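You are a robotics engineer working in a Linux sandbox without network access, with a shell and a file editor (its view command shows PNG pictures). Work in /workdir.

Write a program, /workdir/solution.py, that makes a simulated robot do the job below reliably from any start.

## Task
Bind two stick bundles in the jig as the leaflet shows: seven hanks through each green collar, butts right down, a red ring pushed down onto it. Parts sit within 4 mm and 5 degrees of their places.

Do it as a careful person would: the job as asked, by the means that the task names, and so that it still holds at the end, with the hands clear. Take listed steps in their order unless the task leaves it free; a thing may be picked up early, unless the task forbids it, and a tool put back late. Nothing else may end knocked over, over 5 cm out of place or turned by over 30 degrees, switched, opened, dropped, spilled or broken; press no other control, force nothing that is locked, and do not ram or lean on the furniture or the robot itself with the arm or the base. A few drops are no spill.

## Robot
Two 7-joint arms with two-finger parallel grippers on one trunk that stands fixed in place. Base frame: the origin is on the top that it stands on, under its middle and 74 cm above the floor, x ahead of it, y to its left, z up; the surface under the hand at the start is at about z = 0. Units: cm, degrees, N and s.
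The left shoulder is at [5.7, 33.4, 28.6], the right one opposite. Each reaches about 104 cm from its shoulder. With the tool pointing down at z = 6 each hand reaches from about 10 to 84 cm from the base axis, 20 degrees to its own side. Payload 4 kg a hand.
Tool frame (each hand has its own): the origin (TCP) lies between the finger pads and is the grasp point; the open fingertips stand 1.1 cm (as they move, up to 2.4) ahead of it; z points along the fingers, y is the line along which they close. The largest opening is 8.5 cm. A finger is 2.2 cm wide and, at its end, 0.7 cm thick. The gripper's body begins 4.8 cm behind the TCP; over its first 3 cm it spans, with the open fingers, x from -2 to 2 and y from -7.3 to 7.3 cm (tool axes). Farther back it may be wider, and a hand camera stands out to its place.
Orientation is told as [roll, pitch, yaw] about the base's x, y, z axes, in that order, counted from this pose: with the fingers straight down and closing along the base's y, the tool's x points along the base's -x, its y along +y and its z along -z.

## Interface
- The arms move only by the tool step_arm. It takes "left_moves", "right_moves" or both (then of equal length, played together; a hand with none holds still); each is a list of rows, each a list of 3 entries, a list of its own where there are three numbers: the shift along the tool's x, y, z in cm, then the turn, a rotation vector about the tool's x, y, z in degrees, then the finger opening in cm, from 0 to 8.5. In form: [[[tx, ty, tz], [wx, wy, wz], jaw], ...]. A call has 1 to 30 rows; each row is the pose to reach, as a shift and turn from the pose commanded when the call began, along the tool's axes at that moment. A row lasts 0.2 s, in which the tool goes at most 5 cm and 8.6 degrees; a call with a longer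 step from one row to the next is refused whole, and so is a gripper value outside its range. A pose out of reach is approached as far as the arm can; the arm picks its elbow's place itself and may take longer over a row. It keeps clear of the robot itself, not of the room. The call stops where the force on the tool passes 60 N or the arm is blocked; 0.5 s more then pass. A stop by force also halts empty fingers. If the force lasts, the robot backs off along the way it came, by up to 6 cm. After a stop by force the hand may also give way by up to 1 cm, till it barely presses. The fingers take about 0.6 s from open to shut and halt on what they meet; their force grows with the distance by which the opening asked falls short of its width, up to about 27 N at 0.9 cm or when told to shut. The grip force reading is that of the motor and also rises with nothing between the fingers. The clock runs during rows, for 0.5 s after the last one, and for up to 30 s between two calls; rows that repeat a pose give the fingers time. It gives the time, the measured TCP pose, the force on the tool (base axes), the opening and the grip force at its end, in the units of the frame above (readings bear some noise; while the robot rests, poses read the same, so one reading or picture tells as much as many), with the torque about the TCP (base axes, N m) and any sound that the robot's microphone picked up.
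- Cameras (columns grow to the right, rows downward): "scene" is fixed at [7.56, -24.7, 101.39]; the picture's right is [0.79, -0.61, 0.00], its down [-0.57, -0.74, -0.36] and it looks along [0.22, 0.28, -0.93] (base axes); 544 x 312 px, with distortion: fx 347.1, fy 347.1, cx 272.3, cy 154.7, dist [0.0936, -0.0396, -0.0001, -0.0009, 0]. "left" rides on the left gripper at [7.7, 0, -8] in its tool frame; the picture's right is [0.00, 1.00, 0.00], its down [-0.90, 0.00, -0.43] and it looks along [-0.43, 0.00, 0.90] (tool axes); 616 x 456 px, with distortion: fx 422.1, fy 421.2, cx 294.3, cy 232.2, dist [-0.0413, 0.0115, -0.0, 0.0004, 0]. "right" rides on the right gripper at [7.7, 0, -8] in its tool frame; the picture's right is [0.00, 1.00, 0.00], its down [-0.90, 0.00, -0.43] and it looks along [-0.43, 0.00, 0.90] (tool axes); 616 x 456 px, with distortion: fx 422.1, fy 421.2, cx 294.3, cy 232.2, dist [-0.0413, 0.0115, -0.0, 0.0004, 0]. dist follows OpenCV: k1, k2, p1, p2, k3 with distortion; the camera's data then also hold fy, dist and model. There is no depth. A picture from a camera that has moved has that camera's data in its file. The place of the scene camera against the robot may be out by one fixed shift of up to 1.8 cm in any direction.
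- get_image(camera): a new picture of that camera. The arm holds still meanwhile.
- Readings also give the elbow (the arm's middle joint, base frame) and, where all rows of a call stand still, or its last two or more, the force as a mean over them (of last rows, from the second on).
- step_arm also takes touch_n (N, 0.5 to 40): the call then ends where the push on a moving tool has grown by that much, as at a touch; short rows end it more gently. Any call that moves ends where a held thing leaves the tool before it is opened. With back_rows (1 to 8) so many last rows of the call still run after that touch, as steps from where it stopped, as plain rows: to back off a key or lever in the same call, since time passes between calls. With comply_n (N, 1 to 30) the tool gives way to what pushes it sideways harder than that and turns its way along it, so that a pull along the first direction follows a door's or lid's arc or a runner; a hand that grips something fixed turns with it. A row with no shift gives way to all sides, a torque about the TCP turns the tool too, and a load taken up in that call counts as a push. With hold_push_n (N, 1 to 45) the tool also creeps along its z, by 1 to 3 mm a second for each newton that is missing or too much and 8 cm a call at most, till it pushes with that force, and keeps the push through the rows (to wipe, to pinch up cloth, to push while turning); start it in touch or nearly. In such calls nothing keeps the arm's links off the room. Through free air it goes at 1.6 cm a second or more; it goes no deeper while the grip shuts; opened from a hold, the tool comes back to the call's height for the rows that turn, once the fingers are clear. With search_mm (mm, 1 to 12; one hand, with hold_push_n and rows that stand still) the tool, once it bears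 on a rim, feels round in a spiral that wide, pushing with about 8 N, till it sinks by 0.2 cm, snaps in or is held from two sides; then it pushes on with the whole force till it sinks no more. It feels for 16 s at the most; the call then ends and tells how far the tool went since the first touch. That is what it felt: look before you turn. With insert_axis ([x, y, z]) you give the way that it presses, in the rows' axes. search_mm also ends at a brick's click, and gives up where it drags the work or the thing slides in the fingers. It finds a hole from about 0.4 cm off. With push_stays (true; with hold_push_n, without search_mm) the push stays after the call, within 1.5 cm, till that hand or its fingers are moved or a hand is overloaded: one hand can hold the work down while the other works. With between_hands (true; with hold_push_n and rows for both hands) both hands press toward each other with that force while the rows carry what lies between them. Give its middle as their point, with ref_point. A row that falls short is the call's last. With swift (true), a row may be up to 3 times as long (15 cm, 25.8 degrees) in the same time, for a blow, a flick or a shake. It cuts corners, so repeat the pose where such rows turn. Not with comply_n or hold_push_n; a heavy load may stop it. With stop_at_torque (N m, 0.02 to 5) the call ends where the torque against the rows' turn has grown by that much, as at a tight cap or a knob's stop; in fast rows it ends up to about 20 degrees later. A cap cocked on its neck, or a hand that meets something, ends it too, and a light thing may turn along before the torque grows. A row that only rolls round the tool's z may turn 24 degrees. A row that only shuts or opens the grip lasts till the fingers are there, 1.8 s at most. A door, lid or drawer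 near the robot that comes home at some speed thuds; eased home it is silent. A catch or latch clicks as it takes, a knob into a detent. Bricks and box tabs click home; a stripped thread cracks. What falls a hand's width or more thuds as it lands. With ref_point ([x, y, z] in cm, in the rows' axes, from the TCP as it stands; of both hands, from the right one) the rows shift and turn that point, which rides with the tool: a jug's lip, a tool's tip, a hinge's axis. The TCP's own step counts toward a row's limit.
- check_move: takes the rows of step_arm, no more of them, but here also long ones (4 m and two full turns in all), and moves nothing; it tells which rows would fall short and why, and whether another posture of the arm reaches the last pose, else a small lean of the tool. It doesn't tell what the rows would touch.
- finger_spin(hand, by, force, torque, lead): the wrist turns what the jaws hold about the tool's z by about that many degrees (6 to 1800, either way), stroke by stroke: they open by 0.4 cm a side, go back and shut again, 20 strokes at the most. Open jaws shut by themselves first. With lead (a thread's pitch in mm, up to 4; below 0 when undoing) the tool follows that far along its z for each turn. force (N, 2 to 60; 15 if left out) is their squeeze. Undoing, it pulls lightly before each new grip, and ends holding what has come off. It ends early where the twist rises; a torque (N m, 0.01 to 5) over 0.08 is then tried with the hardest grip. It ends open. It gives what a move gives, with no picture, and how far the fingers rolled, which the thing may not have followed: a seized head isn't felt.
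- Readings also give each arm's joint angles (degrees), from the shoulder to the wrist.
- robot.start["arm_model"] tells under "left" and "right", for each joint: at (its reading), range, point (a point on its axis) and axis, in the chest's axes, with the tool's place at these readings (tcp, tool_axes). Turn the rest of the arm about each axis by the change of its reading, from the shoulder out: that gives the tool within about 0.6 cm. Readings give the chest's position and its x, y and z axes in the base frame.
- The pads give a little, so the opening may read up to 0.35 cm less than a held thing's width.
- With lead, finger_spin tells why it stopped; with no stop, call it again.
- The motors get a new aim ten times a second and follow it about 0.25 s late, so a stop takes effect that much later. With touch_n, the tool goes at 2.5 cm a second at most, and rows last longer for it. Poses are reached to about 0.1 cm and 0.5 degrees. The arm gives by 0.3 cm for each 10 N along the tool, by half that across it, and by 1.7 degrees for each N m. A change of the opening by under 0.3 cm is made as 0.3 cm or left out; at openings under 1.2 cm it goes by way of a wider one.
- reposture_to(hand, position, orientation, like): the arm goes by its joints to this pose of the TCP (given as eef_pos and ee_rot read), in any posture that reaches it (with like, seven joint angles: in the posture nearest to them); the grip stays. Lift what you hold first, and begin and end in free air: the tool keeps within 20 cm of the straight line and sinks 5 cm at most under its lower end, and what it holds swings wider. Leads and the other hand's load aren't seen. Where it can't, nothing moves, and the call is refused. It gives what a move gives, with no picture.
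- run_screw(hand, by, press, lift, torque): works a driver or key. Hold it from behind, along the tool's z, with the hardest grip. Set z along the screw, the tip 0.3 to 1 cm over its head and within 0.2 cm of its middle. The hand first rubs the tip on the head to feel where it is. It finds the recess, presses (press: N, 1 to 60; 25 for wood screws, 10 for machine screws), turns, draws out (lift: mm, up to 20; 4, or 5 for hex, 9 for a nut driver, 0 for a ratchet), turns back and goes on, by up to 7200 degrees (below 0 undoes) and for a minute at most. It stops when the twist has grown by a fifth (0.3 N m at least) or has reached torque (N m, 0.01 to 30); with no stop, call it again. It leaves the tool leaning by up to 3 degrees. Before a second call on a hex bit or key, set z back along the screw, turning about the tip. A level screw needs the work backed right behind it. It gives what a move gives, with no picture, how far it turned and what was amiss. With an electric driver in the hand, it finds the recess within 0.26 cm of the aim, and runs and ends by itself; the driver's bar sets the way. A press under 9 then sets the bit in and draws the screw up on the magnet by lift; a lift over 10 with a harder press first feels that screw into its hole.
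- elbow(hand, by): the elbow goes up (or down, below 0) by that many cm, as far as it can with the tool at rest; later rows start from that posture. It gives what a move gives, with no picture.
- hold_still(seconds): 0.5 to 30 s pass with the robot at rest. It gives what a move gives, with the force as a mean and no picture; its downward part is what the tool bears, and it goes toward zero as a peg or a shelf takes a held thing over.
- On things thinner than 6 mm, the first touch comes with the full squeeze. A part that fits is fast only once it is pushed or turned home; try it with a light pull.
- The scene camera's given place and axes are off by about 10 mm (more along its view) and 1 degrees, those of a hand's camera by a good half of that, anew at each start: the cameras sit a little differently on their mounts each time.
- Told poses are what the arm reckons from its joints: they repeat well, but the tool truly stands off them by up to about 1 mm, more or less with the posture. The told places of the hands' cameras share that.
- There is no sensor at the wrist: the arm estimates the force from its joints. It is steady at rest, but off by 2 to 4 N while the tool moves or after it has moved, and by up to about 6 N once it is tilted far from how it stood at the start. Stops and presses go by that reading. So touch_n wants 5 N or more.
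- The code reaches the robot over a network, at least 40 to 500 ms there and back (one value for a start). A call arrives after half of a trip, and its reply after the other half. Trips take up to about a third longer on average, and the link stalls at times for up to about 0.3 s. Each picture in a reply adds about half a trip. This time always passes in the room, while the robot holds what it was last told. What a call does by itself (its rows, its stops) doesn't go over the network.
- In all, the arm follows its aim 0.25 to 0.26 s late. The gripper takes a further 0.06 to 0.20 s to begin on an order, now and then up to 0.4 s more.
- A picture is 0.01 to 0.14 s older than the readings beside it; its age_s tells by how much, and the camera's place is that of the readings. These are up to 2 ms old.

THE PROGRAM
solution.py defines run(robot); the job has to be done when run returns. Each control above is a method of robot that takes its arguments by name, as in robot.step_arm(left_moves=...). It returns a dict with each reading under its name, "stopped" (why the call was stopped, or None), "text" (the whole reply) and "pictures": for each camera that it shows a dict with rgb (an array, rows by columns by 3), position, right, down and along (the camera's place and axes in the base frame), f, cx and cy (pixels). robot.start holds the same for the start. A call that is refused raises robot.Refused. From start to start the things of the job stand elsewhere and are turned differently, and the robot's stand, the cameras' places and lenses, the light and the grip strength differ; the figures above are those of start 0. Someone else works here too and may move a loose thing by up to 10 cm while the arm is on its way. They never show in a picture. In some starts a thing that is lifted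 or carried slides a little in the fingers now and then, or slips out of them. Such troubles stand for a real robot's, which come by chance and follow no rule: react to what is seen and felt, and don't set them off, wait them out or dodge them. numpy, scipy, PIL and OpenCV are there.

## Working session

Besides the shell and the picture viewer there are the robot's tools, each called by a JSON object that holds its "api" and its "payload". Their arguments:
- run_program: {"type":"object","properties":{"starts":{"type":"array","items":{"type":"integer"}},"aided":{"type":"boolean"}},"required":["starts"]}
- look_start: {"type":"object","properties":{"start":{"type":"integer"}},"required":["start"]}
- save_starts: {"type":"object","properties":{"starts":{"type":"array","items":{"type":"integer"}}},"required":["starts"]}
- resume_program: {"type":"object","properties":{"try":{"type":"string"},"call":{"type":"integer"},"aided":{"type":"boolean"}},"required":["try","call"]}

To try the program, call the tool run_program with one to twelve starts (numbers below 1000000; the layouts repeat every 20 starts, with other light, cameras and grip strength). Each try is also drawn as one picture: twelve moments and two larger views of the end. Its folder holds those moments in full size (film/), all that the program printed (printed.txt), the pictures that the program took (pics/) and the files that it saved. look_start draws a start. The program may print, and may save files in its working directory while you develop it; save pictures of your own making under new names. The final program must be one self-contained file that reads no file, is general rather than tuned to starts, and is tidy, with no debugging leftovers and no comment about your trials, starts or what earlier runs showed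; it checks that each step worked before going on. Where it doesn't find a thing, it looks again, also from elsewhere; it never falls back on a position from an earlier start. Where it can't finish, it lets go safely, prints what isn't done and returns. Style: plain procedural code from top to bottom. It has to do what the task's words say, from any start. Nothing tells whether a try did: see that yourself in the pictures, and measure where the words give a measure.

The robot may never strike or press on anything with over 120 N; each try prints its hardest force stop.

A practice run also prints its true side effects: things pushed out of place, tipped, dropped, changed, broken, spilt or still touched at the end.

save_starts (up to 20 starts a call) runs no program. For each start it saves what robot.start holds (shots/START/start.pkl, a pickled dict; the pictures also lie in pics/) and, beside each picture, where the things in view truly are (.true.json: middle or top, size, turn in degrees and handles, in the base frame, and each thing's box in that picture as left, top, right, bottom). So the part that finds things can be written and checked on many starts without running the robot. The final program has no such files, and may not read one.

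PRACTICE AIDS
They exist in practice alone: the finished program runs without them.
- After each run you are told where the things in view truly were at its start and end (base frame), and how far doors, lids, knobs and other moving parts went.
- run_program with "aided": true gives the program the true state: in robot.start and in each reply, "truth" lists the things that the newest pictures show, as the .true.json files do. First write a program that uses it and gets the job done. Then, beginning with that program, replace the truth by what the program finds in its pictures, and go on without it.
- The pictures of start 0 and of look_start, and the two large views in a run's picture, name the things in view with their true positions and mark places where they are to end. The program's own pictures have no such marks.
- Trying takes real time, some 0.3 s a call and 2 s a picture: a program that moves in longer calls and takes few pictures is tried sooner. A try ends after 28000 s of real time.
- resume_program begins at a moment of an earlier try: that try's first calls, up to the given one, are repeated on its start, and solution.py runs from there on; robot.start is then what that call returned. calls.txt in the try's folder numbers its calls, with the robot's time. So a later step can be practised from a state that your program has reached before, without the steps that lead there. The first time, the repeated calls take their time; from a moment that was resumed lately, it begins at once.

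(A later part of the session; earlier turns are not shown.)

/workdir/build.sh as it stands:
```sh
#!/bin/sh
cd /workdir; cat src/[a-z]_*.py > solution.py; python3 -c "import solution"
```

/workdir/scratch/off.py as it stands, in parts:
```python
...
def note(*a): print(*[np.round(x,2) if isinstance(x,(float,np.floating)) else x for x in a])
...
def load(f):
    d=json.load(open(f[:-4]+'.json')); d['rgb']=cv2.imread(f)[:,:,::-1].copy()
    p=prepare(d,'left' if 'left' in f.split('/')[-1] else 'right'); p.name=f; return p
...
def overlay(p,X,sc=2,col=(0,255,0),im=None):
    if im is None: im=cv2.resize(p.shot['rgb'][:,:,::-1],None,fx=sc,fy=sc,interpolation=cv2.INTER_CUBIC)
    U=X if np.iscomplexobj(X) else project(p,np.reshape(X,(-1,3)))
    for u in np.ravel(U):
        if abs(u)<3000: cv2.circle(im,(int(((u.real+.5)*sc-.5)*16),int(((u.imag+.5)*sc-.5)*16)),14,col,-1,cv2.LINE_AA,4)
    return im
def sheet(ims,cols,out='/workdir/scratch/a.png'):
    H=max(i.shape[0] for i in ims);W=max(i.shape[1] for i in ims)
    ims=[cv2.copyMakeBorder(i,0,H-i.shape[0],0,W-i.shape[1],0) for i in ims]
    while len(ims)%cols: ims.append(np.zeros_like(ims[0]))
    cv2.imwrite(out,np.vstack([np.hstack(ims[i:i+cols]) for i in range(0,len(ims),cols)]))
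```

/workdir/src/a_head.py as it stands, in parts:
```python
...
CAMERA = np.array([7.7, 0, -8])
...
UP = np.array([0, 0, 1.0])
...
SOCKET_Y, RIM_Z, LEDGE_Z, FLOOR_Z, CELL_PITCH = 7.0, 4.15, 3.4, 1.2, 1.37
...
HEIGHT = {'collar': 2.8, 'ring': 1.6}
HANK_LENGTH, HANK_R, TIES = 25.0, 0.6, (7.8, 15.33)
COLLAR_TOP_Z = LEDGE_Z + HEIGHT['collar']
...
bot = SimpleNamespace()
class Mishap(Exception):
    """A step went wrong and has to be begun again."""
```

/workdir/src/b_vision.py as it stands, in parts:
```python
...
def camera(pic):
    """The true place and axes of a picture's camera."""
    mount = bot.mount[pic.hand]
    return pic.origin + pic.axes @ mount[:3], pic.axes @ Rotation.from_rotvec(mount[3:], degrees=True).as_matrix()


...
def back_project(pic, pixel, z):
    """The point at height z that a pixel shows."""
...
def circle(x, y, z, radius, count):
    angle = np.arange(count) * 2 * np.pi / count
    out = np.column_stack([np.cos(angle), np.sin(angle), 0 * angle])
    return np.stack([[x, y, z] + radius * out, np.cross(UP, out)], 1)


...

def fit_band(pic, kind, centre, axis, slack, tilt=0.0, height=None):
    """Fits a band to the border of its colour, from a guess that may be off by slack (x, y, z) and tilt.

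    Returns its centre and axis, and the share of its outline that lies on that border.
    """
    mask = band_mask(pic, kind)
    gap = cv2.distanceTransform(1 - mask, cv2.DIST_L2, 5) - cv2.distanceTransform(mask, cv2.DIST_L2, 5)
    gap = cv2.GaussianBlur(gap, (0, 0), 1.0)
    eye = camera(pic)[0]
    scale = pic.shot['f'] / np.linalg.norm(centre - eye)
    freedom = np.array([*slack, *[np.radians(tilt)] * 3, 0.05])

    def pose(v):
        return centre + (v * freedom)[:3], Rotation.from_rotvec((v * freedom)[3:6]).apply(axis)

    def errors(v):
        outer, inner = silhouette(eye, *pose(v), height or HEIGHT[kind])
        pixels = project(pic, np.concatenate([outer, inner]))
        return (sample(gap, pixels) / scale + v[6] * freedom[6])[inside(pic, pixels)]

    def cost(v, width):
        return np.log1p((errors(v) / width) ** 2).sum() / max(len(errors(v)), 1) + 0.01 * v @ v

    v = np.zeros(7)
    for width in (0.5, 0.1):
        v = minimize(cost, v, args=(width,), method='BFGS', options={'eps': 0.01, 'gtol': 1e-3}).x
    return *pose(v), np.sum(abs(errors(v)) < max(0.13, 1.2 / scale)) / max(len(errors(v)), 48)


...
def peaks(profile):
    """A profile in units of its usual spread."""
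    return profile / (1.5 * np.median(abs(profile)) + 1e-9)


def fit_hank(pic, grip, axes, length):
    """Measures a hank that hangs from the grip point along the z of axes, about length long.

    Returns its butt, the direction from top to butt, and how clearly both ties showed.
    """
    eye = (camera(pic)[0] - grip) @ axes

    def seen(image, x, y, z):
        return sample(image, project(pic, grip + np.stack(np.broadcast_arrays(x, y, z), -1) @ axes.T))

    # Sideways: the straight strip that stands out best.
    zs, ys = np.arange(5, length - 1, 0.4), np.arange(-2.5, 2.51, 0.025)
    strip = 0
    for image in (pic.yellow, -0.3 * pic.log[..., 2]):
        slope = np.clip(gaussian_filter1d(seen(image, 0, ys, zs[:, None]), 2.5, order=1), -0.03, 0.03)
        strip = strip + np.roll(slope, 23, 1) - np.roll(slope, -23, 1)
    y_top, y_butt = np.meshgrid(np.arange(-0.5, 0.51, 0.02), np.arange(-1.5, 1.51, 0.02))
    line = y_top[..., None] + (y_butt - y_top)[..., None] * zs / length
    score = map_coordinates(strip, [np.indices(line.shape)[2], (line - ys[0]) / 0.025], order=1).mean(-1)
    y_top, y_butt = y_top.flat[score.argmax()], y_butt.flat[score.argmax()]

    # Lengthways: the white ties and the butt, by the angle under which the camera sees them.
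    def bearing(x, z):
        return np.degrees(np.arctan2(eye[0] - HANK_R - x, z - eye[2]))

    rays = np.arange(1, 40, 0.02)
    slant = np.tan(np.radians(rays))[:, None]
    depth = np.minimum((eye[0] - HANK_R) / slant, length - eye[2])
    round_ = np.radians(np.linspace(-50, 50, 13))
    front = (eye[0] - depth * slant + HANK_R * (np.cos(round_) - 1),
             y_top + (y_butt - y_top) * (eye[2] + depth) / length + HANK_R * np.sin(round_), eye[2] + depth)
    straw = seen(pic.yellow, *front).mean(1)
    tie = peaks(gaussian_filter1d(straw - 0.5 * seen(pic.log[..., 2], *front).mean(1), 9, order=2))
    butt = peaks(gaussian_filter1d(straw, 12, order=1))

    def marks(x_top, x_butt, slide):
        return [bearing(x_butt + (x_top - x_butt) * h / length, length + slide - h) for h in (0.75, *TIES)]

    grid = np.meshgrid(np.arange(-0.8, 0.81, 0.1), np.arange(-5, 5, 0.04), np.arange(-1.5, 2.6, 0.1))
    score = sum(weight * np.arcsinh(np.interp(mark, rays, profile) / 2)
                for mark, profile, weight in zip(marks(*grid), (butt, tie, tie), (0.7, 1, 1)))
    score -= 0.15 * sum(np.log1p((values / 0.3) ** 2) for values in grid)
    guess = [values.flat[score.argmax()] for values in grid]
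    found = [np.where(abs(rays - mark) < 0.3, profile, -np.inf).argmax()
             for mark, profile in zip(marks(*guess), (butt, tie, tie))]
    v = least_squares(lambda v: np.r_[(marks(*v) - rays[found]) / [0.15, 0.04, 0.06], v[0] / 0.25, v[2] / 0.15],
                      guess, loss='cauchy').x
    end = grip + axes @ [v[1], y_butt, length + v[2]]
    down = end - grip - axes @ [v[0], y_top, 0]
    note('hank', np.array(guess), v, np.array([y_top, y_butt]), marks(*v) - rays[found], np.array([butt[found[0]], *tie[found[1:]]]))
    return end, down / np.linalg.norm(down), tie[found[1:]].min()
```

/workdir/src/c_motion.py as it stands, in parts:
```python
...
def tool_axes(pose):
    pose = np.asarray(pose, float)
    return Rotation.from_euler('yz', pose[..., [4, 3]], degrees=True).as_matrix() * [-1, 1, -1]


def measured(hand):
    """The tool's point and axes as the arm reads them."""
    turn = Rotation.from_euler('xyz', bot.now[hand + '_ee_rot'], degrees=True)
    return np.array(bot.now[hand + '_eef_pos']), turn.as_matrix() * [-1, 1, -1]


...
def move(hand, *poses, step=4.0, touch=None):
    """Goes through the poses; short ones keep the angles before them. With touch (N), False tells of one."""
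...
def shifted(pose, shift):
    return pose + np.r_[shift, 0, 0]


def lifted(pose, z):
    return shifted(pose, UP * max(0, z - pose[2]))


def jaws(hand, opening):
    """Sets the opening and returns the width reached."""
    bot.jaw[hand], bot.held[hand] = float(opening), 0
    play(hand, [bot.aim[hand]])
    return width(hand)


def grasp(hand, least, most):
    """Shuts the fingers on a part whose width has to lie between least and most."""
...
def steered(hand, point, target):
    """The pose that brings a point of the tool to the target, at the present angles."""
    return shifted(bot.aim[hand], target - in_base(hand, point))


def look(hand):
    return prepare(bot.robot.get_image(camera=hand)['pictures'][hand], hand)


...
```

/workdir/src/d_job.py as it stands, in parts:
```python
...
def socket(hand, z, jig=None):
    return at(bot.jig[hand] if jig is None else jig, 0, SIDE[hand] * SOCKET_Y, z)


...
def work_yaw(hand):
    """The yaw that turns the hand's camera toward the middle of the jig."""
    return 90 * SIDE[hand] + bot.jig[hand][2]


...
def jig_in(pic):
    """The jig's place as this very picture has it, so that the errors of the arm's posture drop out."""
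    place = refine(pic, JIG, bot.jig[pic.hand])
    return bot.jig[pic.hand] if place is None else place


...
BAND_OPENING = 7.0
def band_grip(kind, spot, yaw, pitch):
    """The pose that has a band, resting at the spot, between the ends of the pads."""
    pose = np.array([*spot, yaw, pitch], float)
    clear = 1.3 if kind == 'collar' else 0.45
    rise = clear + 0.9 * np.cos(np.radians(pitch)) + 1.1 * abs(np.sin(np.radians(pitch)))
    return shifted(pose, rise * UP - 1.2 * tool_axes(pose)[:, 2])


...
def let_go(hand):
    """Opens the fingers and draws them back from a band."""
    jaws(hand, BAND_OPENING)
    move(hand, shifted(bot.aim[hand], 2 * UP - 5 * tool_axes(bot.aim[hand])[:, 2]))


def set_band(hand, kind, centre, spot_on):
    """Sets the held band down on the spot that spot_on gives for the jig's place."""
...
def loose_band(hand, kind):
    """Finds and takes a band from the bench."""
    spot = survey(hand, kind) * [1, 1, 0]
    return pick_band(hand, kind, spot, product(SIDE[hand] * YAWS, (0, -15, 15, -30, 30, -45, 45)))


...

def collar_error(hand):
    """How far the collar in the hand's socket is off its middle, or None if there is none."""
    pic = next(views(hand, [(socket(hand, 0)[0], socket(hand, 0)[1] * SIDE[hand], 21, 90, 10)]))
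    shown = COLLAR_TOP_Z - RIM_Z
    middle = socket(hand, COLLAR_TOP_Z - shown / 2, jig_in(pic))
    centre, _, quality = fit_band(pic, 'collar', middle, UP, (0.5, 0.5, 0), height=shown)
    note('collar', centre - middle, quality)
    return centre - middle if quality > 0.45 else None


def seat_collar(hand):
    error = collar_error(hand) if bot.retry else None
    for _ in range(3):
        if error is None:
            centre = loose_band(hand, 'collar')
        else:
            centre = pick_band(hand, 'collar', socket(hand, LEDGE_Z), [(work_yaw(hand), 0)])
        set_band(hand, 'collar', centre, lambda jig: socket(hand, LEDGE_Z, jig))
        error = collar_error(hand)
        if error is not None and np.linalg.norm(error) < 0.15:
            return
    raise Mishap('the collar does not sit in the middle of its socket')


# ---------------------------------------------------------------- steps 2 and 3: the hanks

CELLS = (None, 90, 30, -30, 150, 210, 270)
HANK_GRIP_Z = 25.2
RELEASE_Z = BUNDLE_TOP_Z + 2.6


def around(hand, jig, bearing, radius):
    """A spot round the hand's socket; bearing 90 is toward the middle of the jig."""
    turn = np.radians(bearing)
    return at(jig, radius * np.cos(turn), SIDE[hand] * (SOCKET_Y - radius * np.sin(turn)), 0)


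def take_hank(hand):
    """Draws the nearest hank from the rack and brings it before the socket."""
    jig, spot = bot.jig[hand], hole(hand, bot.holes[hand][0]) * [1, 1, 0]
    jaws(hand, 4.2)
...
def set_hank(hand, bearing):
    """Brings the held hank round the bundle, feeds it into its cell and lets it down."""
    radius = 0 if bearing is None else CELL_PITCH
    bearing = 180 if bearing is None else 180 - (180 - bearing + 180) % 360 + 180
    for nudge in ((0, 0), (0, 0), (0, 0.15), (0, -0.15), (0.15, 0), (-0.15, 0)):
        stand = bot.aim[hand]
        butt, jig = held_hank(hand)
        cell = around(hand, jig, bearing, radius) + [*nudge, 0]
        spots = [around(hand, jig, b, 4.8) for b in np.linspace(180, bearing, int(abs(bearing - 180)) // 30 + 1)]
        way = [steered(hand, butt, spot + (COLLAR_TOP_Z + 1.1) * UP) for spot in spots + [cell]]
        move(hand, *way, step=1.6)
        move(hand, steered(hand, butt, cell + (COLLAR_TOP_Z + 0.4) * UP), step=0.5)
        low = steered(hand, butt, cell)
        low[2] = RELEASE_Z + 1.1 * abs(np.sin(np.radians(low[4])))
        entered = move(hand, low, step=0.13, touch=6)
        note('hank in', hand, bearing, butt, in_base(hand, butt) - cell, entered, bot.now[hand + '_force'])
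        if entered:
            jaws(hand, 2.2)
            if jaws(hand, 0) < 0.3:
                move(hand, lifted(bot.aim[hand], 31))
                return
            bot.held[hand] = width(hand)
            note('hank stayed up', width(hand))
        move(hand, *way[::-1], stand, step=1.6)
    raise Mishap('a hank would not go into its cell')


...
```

View /workdir/scratch/a.png

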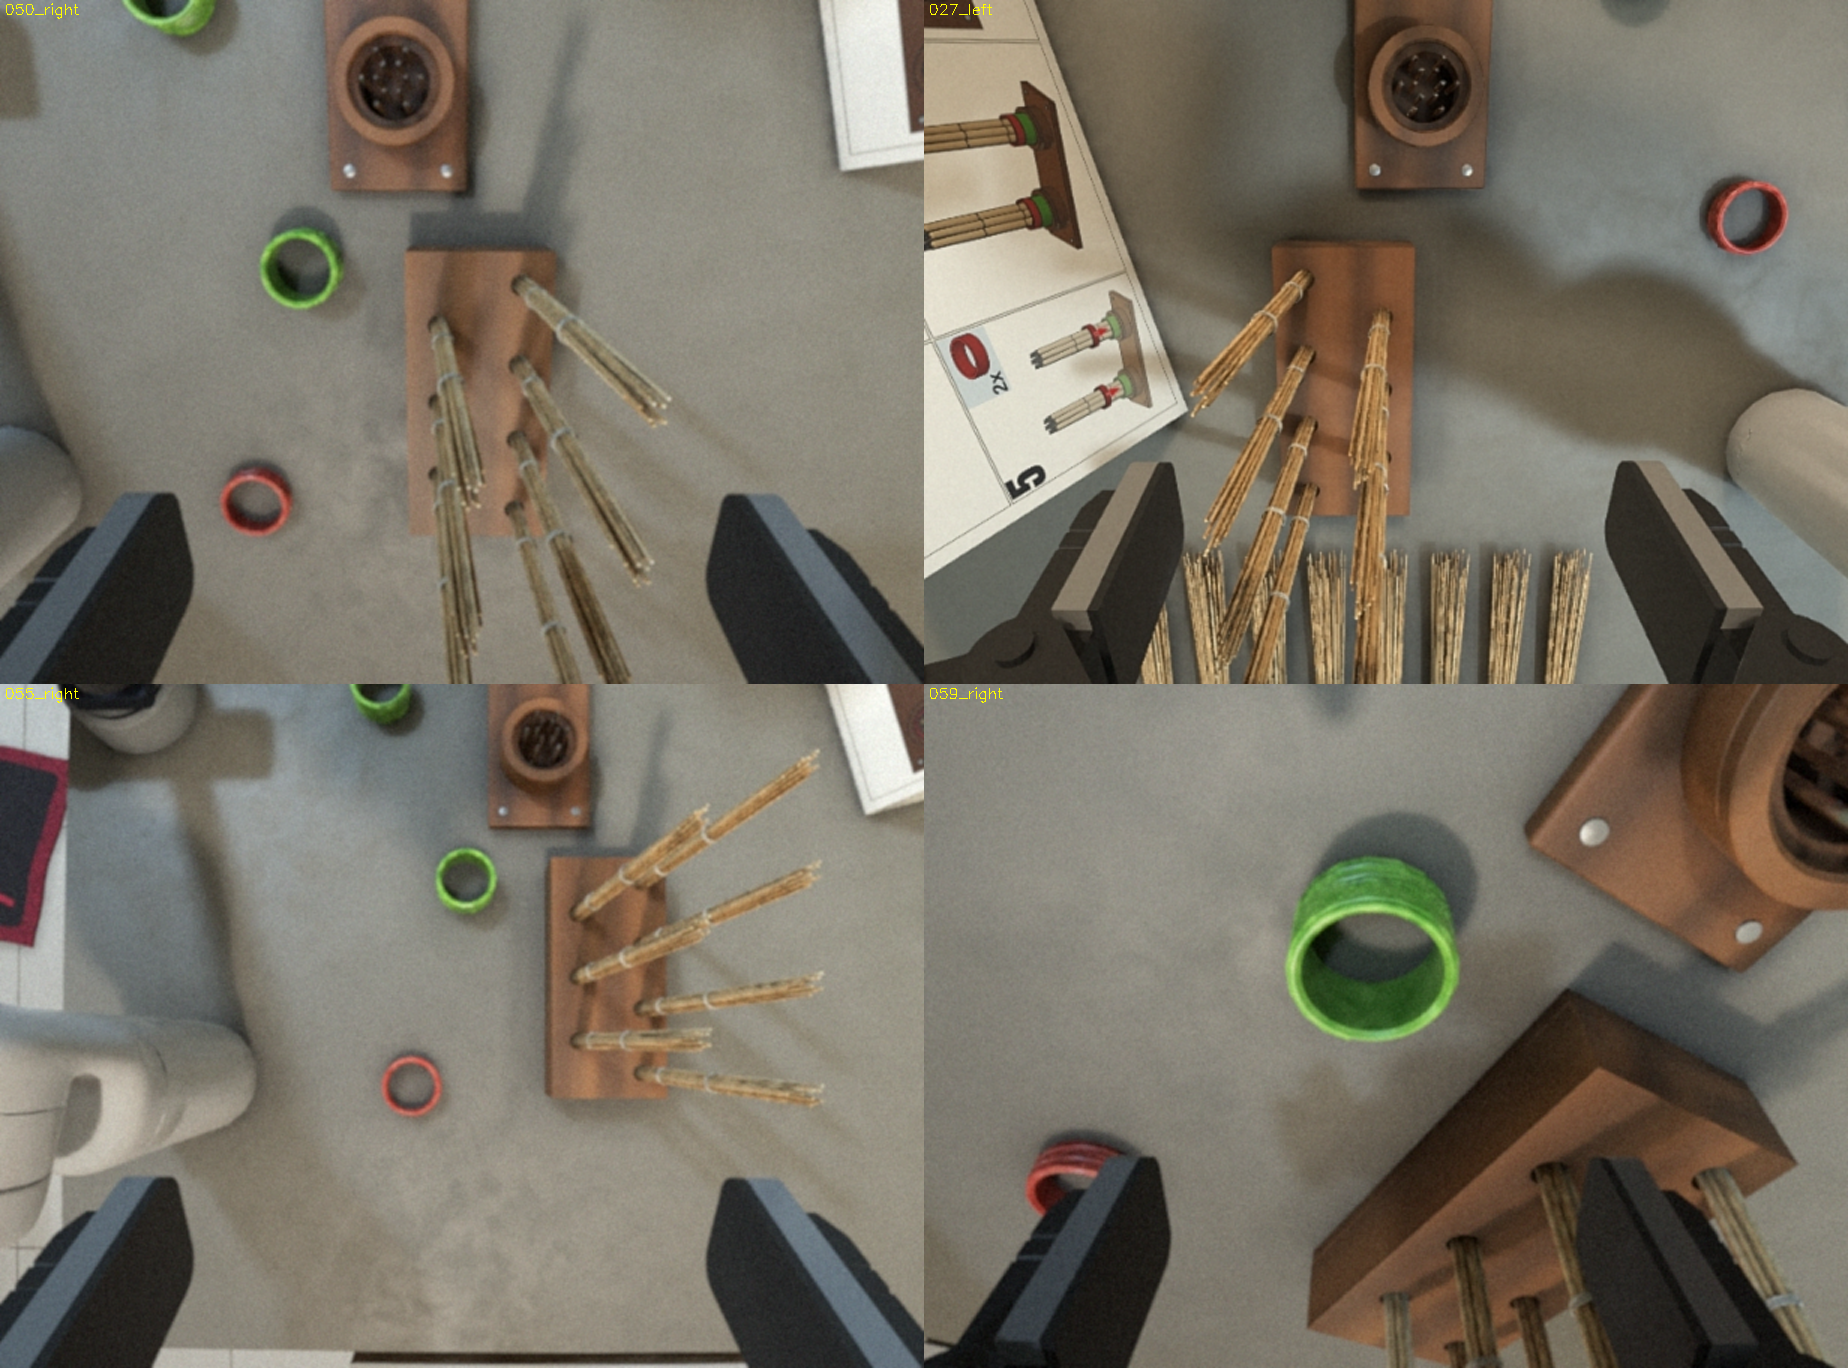

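```bash
cd /workdir && cat > scratch/t.py <<'E'
exec(open('/workdir/scratch/off.py').read())
bot.mount['left']=np.array([-0.5,-0.1,-0.96,-0.85,-0.09,0.1]); bot.mount['right']=np.array([-0.04,0.19,1.33,0.67,-0.42,0.03])
ims=[]
for f,pos,rot,v,yy in [('163_left',[26.92,7.88,33.01],[0.1,0.1,89.9],[-0.06,-0.16,-0.01],[-.18,-.06]),('180_right',[26.95,-5.97,33.01],[0.1,0.1,-89.8],[.73,.14,.02],[0,-.08])]:
    p=load(f'/workdir/runs/011_start3/pics/{f}.png')
    R=Rotation.from_euler('xyz',rot,degrees=True).as_matrix()*[-1,1,-1]
    T=lambda X: np.array(pos)+np.array(X)@R.T
    im=overlay(p,T([[x,s*0.55,z] for s in(-1,1) for x in np.linspace(-1.1,1.1,6) for z in (2.4,-1.4)]),4,(0,0,255))
    for h in (0,7.8,15.33,25):
        t=h/24.4
        c=np.array([v[1]+(v[0]-v[1])*t,yy[1]+(yy[0]-yy[1])*t,24.4+v[2]-h])
        im=overlay(p,T(c+circle(0,0,0,.6,16)[:,0]),4,(0,255,0),im)
    ims.append(im[440:1800,940:1560])
sheet(ims,2)
E
python3 scratch/t.py
```

```text
(no output)
```

View /workdir/scratch/a.png

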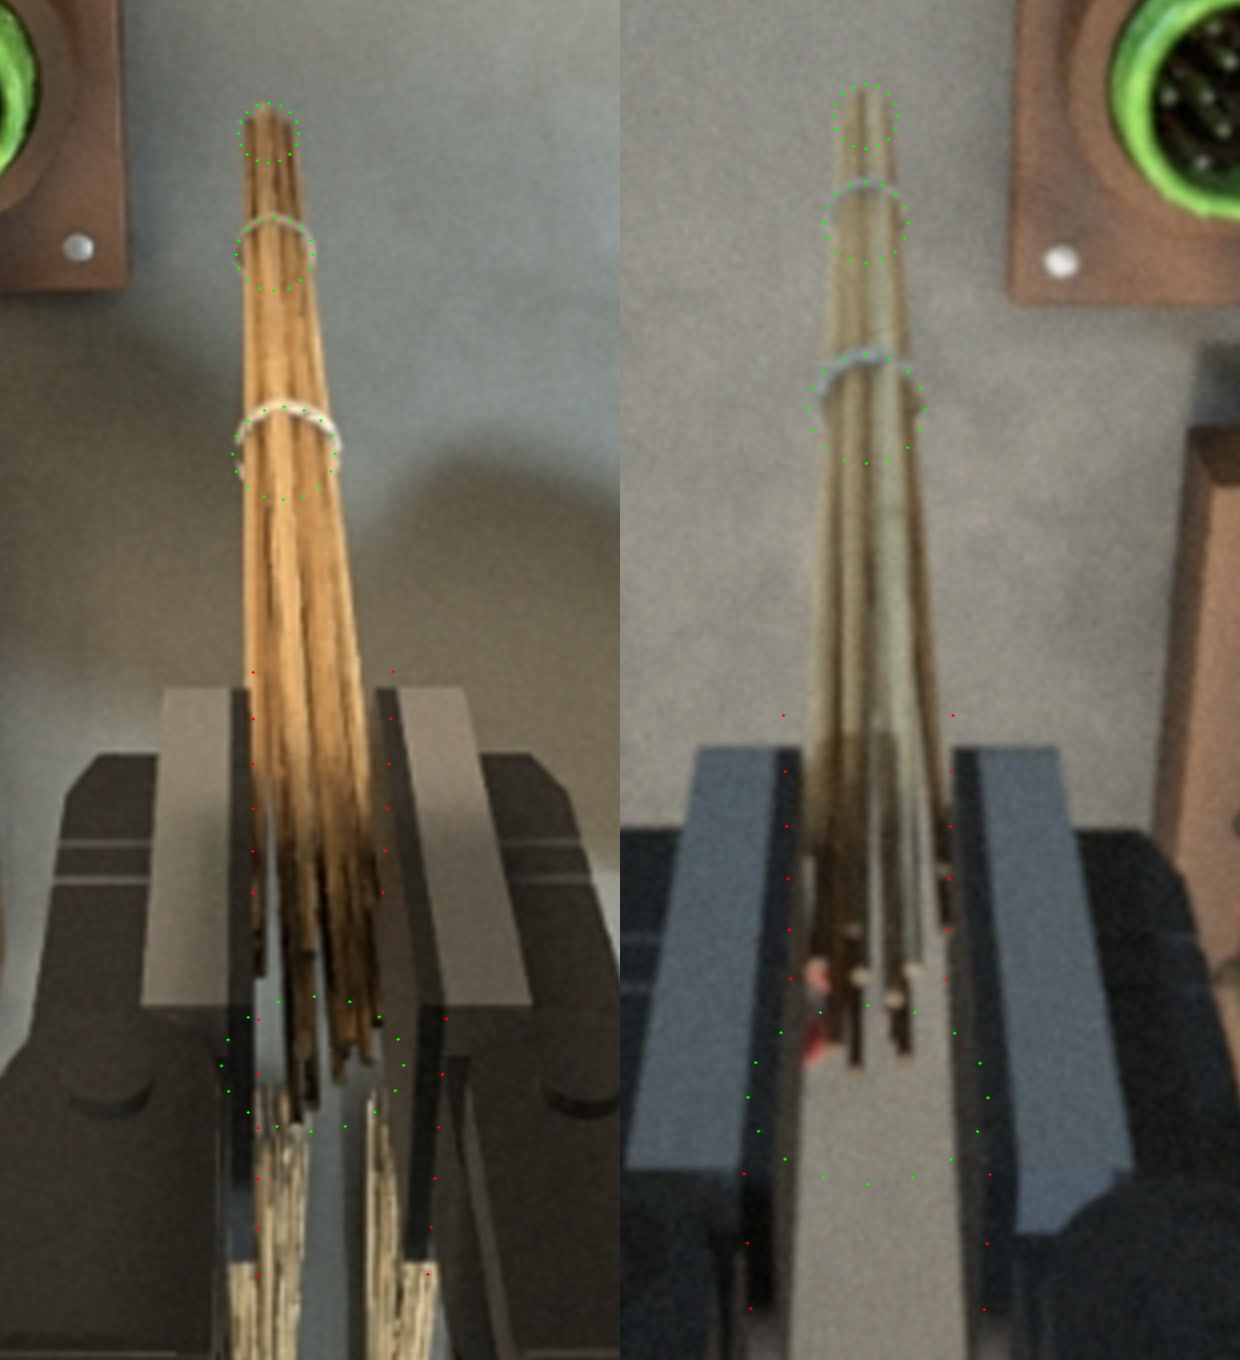

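```bash
cd /workdir && cat > scratch/t.py <<'E'
exec(open('/workdir/scratch/off.py').read())
m=np.array([-0.04,0.19,1.33,0.67,-0.42,0.03]); bot.mount['right']=m
p=load('/workdir/runs/011_start3/pics/180_right.png')
R=Rotation.from_euler('xyz',[0.1,0.1,-89.8],degrees=True).as_matrix()*[-1,1,-1]
eye=(camera(p)[0]-[26.95,-5.97,33.01])@R; print(eye)
L=24.4
def bearing(x,z): return np.degrees(np.arctan2(eye[0]-.6-x,z-eye[2]))
def marks(xt,xb,s): return np.array([bearing(xb+(xt-xb)*h/L,L+s-h) for h in (0.75,*TIES)])
obs=marks(.73,.14,.02)-[.02,0,0]
for s in np.arange(-1,3.1,.5):
    f=least_squares(lambda v:(marks(*v,s)-obs)/[.15,.04,.06],[0,0])
    xt,xb=f.x
    print(s,f.x,marks(xt,xb,s)-obs,'top bearing',np.degrees(np.arctan2(eye[0]-xt,s-.6-eye[2])))
for row in (350,362,375):
    r=back_project(p,(305,row),0)-camera(p)[0]; r=r@R; print(row,np.degrees(np.arctan2(-r[0],r[2])))
E
python3 scratch/t.py; grep -n "hank" runs/011_start3/printed.txt | head; cat runs/011_start3/calls.txt | sed -n '172,182p'
```

```text
[ 7.05  0.02 -6.91]
-1.0 [1.23 0.3 ] [ 0.09 -0.01  0.01] top bearing 47.58929776670231
-0.5 [0.99 0.22] [ 0.06 -0.01  0.  ] top bearing 46.212939508102856
0.0 [0.74 0.15] [ 0.02 -0.    0.  ] top bearing 44.9978953604354
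0.5 [0.49 0.07] [-0.02  0.   -0.  ] top bearing 43.91817135380528
1.0 [ 0.24 -0.01] [-0.05  0.01 -0.  ] top bearing 42.95289860005647
1.5 [-0.01 -0.09] [-0.09  0.01 -0.01] top bearing 42.08517256233254
2.0 [-0.25 -0.16] [-0.12  0.01 -0.01] top bearing 41.30118202373407
2.5 [-0.5  -0.24] [-0.15  0.02 -0.01] top bearing 40.58955049604742
3.0 [-0.75 -0.32] [-0.18  0.02 -0.02] top bearing 39.94083447763209
350 40.64387996244183
362 42.16100866816685
375 43.78033620732517
1:Not done: the hank could not be made out in the fingers
172 269.6 s step_arm
```

```bash
cd /workdir && python3 - <<'E'
import re
p='src/b_vision.py'; s=open(p).read()
a=s.index("    # Sideways: the straight strip")
s=s[:a]+'''    # Sideways: the straight strip that stands out best.
    zs, ys = np.arange(5, length - 1, 0.4), np.arange(-3.5, 3.51, 0.025)
    strip = 0
    for image in (pic.yellow, -0.3 * pic.log[..., 2]):
        slope = np.clip(gaussian_filter1d(seen(image, 0, ys, zs[:, None]), 2.5, order=1), -0.03, 0.03)
        strip = strip + np.roll(slope, 23, 1) - np.roll(slope, -23, 1)
    y_top, y_butt = np.meshgrid(np.arange(-0.5, 0.51, 0.02), np.arange(-2.8, 2.81, 0.02))
    line = y_top[..., None] + (y_butt - y_top)[..., None] * zs / length
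    score = map_coordinates(strip, [np.indices(line.shape)[2], (line - ys[0]) / 0.025], order=1).mean(-1)
    y_top, y_butt = y_top.flat[score.argmax()], y_butt.flat[score.argmax()]

    # Lengthways: the white ties and the butt, by the angle under which the camera sees them.
    rays = np.arange(1, 40, 0.02)
    slant = np.tan(np.radians(rays))[:, None]
    depth = np.minimum((eye[0] - HANK_R) / slant, length - eye[2])
    round_ = np.radians(np.linspace(-50, 50, 13))
    front = (eye[0] - depth * slant + HANK_R * (np.cos(round_) - 1),
             y_top + (y_butt - y_top) * (eye[2] + depth) / length + HANK_R * np.sin(round_), eye[2] + depth)
    straw = seen(pic.yellow, *front).mean(1)
    tie = peaks(gaussian_filter1d(straw - 0.5 * seen(pic.log[..., 2], *front).mean(1), 9, order=2))
    butt = peaks(gaussian_filter1d(straw, 12, order=1))

    def marks(x_butt, slide):
        levels = [length + slide - height for height in (0.75, *TIES)]
        return [np.degrees(np.arctan2(eye[0] - HANK_R - x_butt * z / (length + slide), z - eye[2])) for z in levels]

    grid = np.meshgrid(np.arange(-5, 5, 0.04), np.arange(-1.5, 2.9, 0.05))
    score = sum(weight * np.arcsinh(np.interp(mark, rays, profile) / 2)
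                for mark, profile, weight in zip(marks(*grid), (butt, tie, tie), (0.7, 1, 1)))
    score -= 0.15 * sum(np.log1p((values / 0.3) ** 2) for values in grid)
    guess = [values.flat[score.argmax()] for values in grid]
    found = [np.where(abs(rays - mark) < 0.3, profile, -np.inf).argmax()
             for mark, profile in zip(marks(*guess), (butt, tie, tie))]
    x_butt, slide = least_squares(lambda v: (marks(*v) - rays[found]) / [0.15, 0.04, 0.06], guess, loss='cauchy').x
    down = axes @ [x_butt, y_butt - y_top, length + slide]
    note('hank', np.array([x_butt, slide, y_top, y_butt]), marks(x_butt, slide) - rays[found], np.array([butt[found[0]], *tie[found[1:]]]))
    return grip + axes @ [x_butt, y_butt, length + slide], down / np.linalg.norm(down), tie[found[1:]].min()
'''
s=s.replace("slack, tilt=0.0, height=None):","slack, tilt=0.0):").replace("height or HEIGHT[kind]","HEIGHT[kind]")
open(p,'w').write(s)

p='src/d_job.py'; s=open(p).read()
a=s.index("def collar_error"); b=s.index("# ---------------------------------------------------------------- steps 2")
s=s[:a]+'''def collar_error(hand):
    """How far the collar in the hand's socket is off its middle, seen from straight above; None if there is none."""
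    pose = np.array([0, 0, 0, work_yaw(hand), 12])
    pose = shifted(pose, socket(hand, 33) - tool_axes(pose) @ CAMERA)
    move(hand, lifted(bot.aim[hand], pose[2]), pose)
    pic = look(hand)
    middle = socket(hand, LEDGE_Z + HEIGHT['collar'] / 2, jig_in(pic))
    centre, _, quality = fit_band(pic, 'collar', middle, UP, (0.5, 0.5, 0))
    note('collar', centre - middle, quality)
    return centre - middle if quality > 0.45 else None


def centre_collar(hand, error):
    """Takes hold of the collar in its socket and shifts it by its error."""
    grip = band_grip('collar', socket(hand, LEDGE_Z), work_yaw(hand), 0)
    along = tool_axes(grip)[:, 0]
    jaws(hand, BAND_OPENING)
    move(hand, shifted(grip, 12 * UP), shifted(grip, 3 * UP))
    move(hand, grip, step=0.5, touch=8)
    grasp(hand, 4.3, 5.2)
    start = measured(hand)[0]
    move(hand, shifted(grip, 0.5 * UP))
    move(hand, steered(hand, np.zeros(3), start - along * (error @ along)), step=0.1, touch=6)
    let_go(hand)


def seat_collar(hand):
    if not bot.retry or collar_error(hand) is None:
        set_band(hand, 'collar', loose_band(hand, 'collar'), lambda jig: socket(hand, LEDGE_Z, jig))
    for allowed in (0.12, 0.15, 0.25):
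        error = collar_error(hand)
        if error is None:
            break
        if np.linalg.norm(error) < allowed:
            return
        centre_collar(hand, error)
    raise Mishap('the collar does not sit in the middle of its socket')


'''+s[b:]
s=s.replace("radius = 0 if bearing is None else CELL_PITCH","radius = 0 if bearing is None else CELL_PITCH - 0.05")
s=s.replace("spot + (COLLAR_TOP_Z + 1.1) * UP","spot + (COLLAR_TOP_Z + 2.4) * UP")
s=s.replace("""        move(hand, steered(hand, butt, cell + (COLLAR_TOP_Z + 0.4) * UP), step=0.5)
""","")
s=s.replace("entered = move(hand, low, step=0.13, touch=6)","entered = move(hand, low, step=0.16, touch=6)")
open(p,'w').write(s)
E
./build.sh && cat > scratch/t.py <<'E'
exec(open('/workdir/scratch/off.py').read())
bot.mount['left']=np.array([-0.5,-0.1,-0.96,-0.85,-0.09,0.1]); bot.mount['right']=np.array([-0.04,0.19,1.33,0.67,-0.42,0.03])
for f,pos,rot in [('163_left',[26.92,7.88,33.01],[0.1,0.1,89.9]),('180_right',[26.95,-5.97,33.01],[0.1,0.1,-89.8]),('187_right',[26.88, -5.98, 32.98],[0.1, 0.1, -89.8]),('194_right',[26.93, -5.98, 33.0],[0.1, 0.2, -89.8]),('200_right',[26.96, -5.97, 32.98],[0.0, -0.1, -89.8])]:
    p=load(f'/workdir/runs/011_start3/pics/{f}.png')
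    R=Rotation.from_euler('xyz',rot,degrees=True).as_matrix()*[-1,1,-1]
    fit_hank(p,np.array(pos),R,24.4)
E
python3 scratch/t.py
```

```text
hank [-0.14 -0.11 -0.18 -0.06] [ 0.01 -0.    0.  ] [33.73 27.37 34.07]
hank [-0.08  1.49  0.   -0.1 ] [-0.09  0.01 -0.  ] [13.25 15.   16.6 ]
hank [-0.79  1.73  0.16 -1.62] [-0.07  0.01 -0.  ] [10.22  9.72 13.26]
hank [-1.58  1.81  0.1  -2.04] [-0.14  0.01 -0.01] [10.22  8.96 17.6 ]
hank [-2.69  2.01  0.12 -2.8 ] [-0.25  0.01 -0.  ] [ 5.14  6.8  16.66]
```

{"api": "run_program", "payload": {"starts": [3,1]}}

```text
start 3: the program ran to its end; ended at 188 s after 113 calls; force stops 0; side effects: none; picture: runs/012_start3/film.png
truly, at the start (base frame, cm): palm stick hank middle [42.6, 34.5, 13.3], turned -90.0 degrees; palm stick hank middle [42.6, 29.5, 13.3], turned -90.0 degrees; palm stick hank middle [42.6, 24.5, 13.3], turned -90.0 degrees; palm stick hank middle [42.6, 19.5, 13.3], turned -90.0 degrees; palm stick hank middle [37.6, 32.0, 13.3], turned -90.0 degrees; palm stick hank middle [37.6, 27.0, 13.3], turned -90.0 degrees; palm stick hank middle [37.6, 22.0, 13.3], turned -90.0 degrees; green raffia collar middle [21.2, -0.3, 1.4], turned -89.0 degrees; red raffia ring middle [12.2, 15.9, 0.8], turned 55.0 degrees; palm stick hank middle [42.6, -17.5, 13.3], turned -90.0 degrees; palm stick hank middle [42.6, -22.5, 13.3], turned -90.0 degrees; palm stick hank middle [42.6, -27.5, 13.3], turned -90.0 degrees; palm stick hank middle [42.6, -32.5, 13.3], turned -90.0 degrees; palm stick hank middle [37.6, -20.0, 13.3], turned -90.0 degrees; palm stick hank middle [37.6, -25.0, 13.3], turned -90.0 degrees; palm stick hank middle [37.6, -30.0, 13.3], turned -90.0 degrees
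truly, at the end (base frame, cm): palm stick hank middle [42.6, 34.5, 13.3], turned -90.0 degrees; palm stick hank middle [42.6, 29.5, 13.3], turned -90.0 degrees; palm stick hank middle [42.6, 24.5, 13.3], turned -90.0 degrees; palm stick hank middle [34.4, 8.0, 13.7], turned -90.0 degrees; palm stick hank middle [37.6, 32.0, 13.3], turned -90.0 degrees; palm stick hank middle [37.6, 27.0, 13.3], turned -90.0 degrees; palm stick hank middle [37.6, 22.0, 13.3], turned -90.0 degrees; green raffia collar middle [34.5, 7.9, 4.8], turned -89.0 degrees; red raffia ring middle [12.2, 15.9, 0.8], turned 55.0 degrees; palm stick hank middle [34.5, -5.9, 13.7], turned -90.0 degrees; palm stick hank middle [42.6, -22.5, 13.3], turned -90.0 degrees; palm stick hank middle [42.6, -27.5, 13.3], turned -90.0 degrees; palm stick hank middle [42.6, -32.5, 13.3], turned -90.0 degrees; palm stick hank middle [24.7, -7.7, 8.3], turned -102.0 degrees; palm stick hank middle [37.6, -25.0, 13.3], turned -90.0 degrees; palm stick hank middle [37.6, -30.0, 13.3], turned -90.0 degrees
Not done: the part slipped out of the fingers

start 1: the program ran to its end; ended at 897 s after 376 calls; force stops 0; side effects: none; picture: runs/012_start1/film.png
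truly, at the start (base frame, cm): palm stick hank middle [42.6, 34.5, 13.3], turned -90.0 degrees; palm stick hank middle [42.6, 29.5, 13.3], turned -90.0 degrees; palm stick hank middle [42.6, 24.5, 13.3], turned -90.0 degrees; palm stick hank middle [42.6, 19.5, 13.3], turned -90.0 degrees; palm stick hank middle [37.6, 32.0, 13.3], turned -90.0 degrees; palm stick hank middle [37.6, 27.0, 13.3], turned -90.0 degrees; palm stick hank middle [37.6, 22.0, 13.3], turned -90.0 degrees; green raffia collar middle [20.1, 14.8, 1.4], turned 90.0 degrees; red raffia ring middle [22.8, 25.9, 0.8], turned -108.0 degrees; palm stick hank middle [42.6, -17.5, 13.3], turned -90.0 degrees; palm stick hank middle [42.6, -22.5, 13.3], turned -90.0 degrees; palm stick hank middle [42.6, -27.5, 13.3], turned -90.0 degrees; palm stick hank middle [42.6, -32.5, 13.3], turned -90.0 degrees; palm stick hank middle [37.6, -20.0, 13.3], turned -90.0 degrees; palm stick hank middle [37.6, -25.0, 13.3], turned -90.0 degrees; palm stick hank middle [37.6, -30.0, 13.3], turned -90.0 degrees
truly, at the end (base frame, cm): palm stick hank middle [34.5, 9.2, 13.7], turned -89.0 degrees; palm stick hank middle [33.3, 7.4, 13.7], turned -90.0 degrees; palm stick hank middle [35.5, 7.3, 13.7], turned -90.0 degrees; palm stick hank middle [34.5, 8.0, 13.7], turned -90.0 degrees; palm stick hank middle [33.3, 8.7, 13.7], turned -90.0 degrees; palm stick hank middle [35.6, 8.6, 13.7], turned -89.0 degrees; palm stick hank middle [34.5, 6.7, 13.7], turned -90.0 degrees; green raffia collar middle [34.5, 8.1, 4.8], turned 90.0 degrees; red raffia ring middle [34.4, 8.0, 7.0], turned 32.0 degrees; palm stick hank middle [34.6, -6.0, 13.7], turned -90.0 degrees; palm stick hank middle [35.6, -5.3, 13.7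], turned -89.0 degrees; palm stick hank middle [33.3, -5.3, 13.7], turned -90.0 degrees; palm stick hank middle [34.5, -7.2, 13.7], turned -90.0 degrees; palm stick hank middle [34.6, -4.6, 13.7], turned -90.0 degrees; palm stick hank middle [35.7, -6.7, 13.7], turned -90.0 degrees; palm stick hank middle [33.2, -6.6, 13.7], turned -90.0 degrees
done
```

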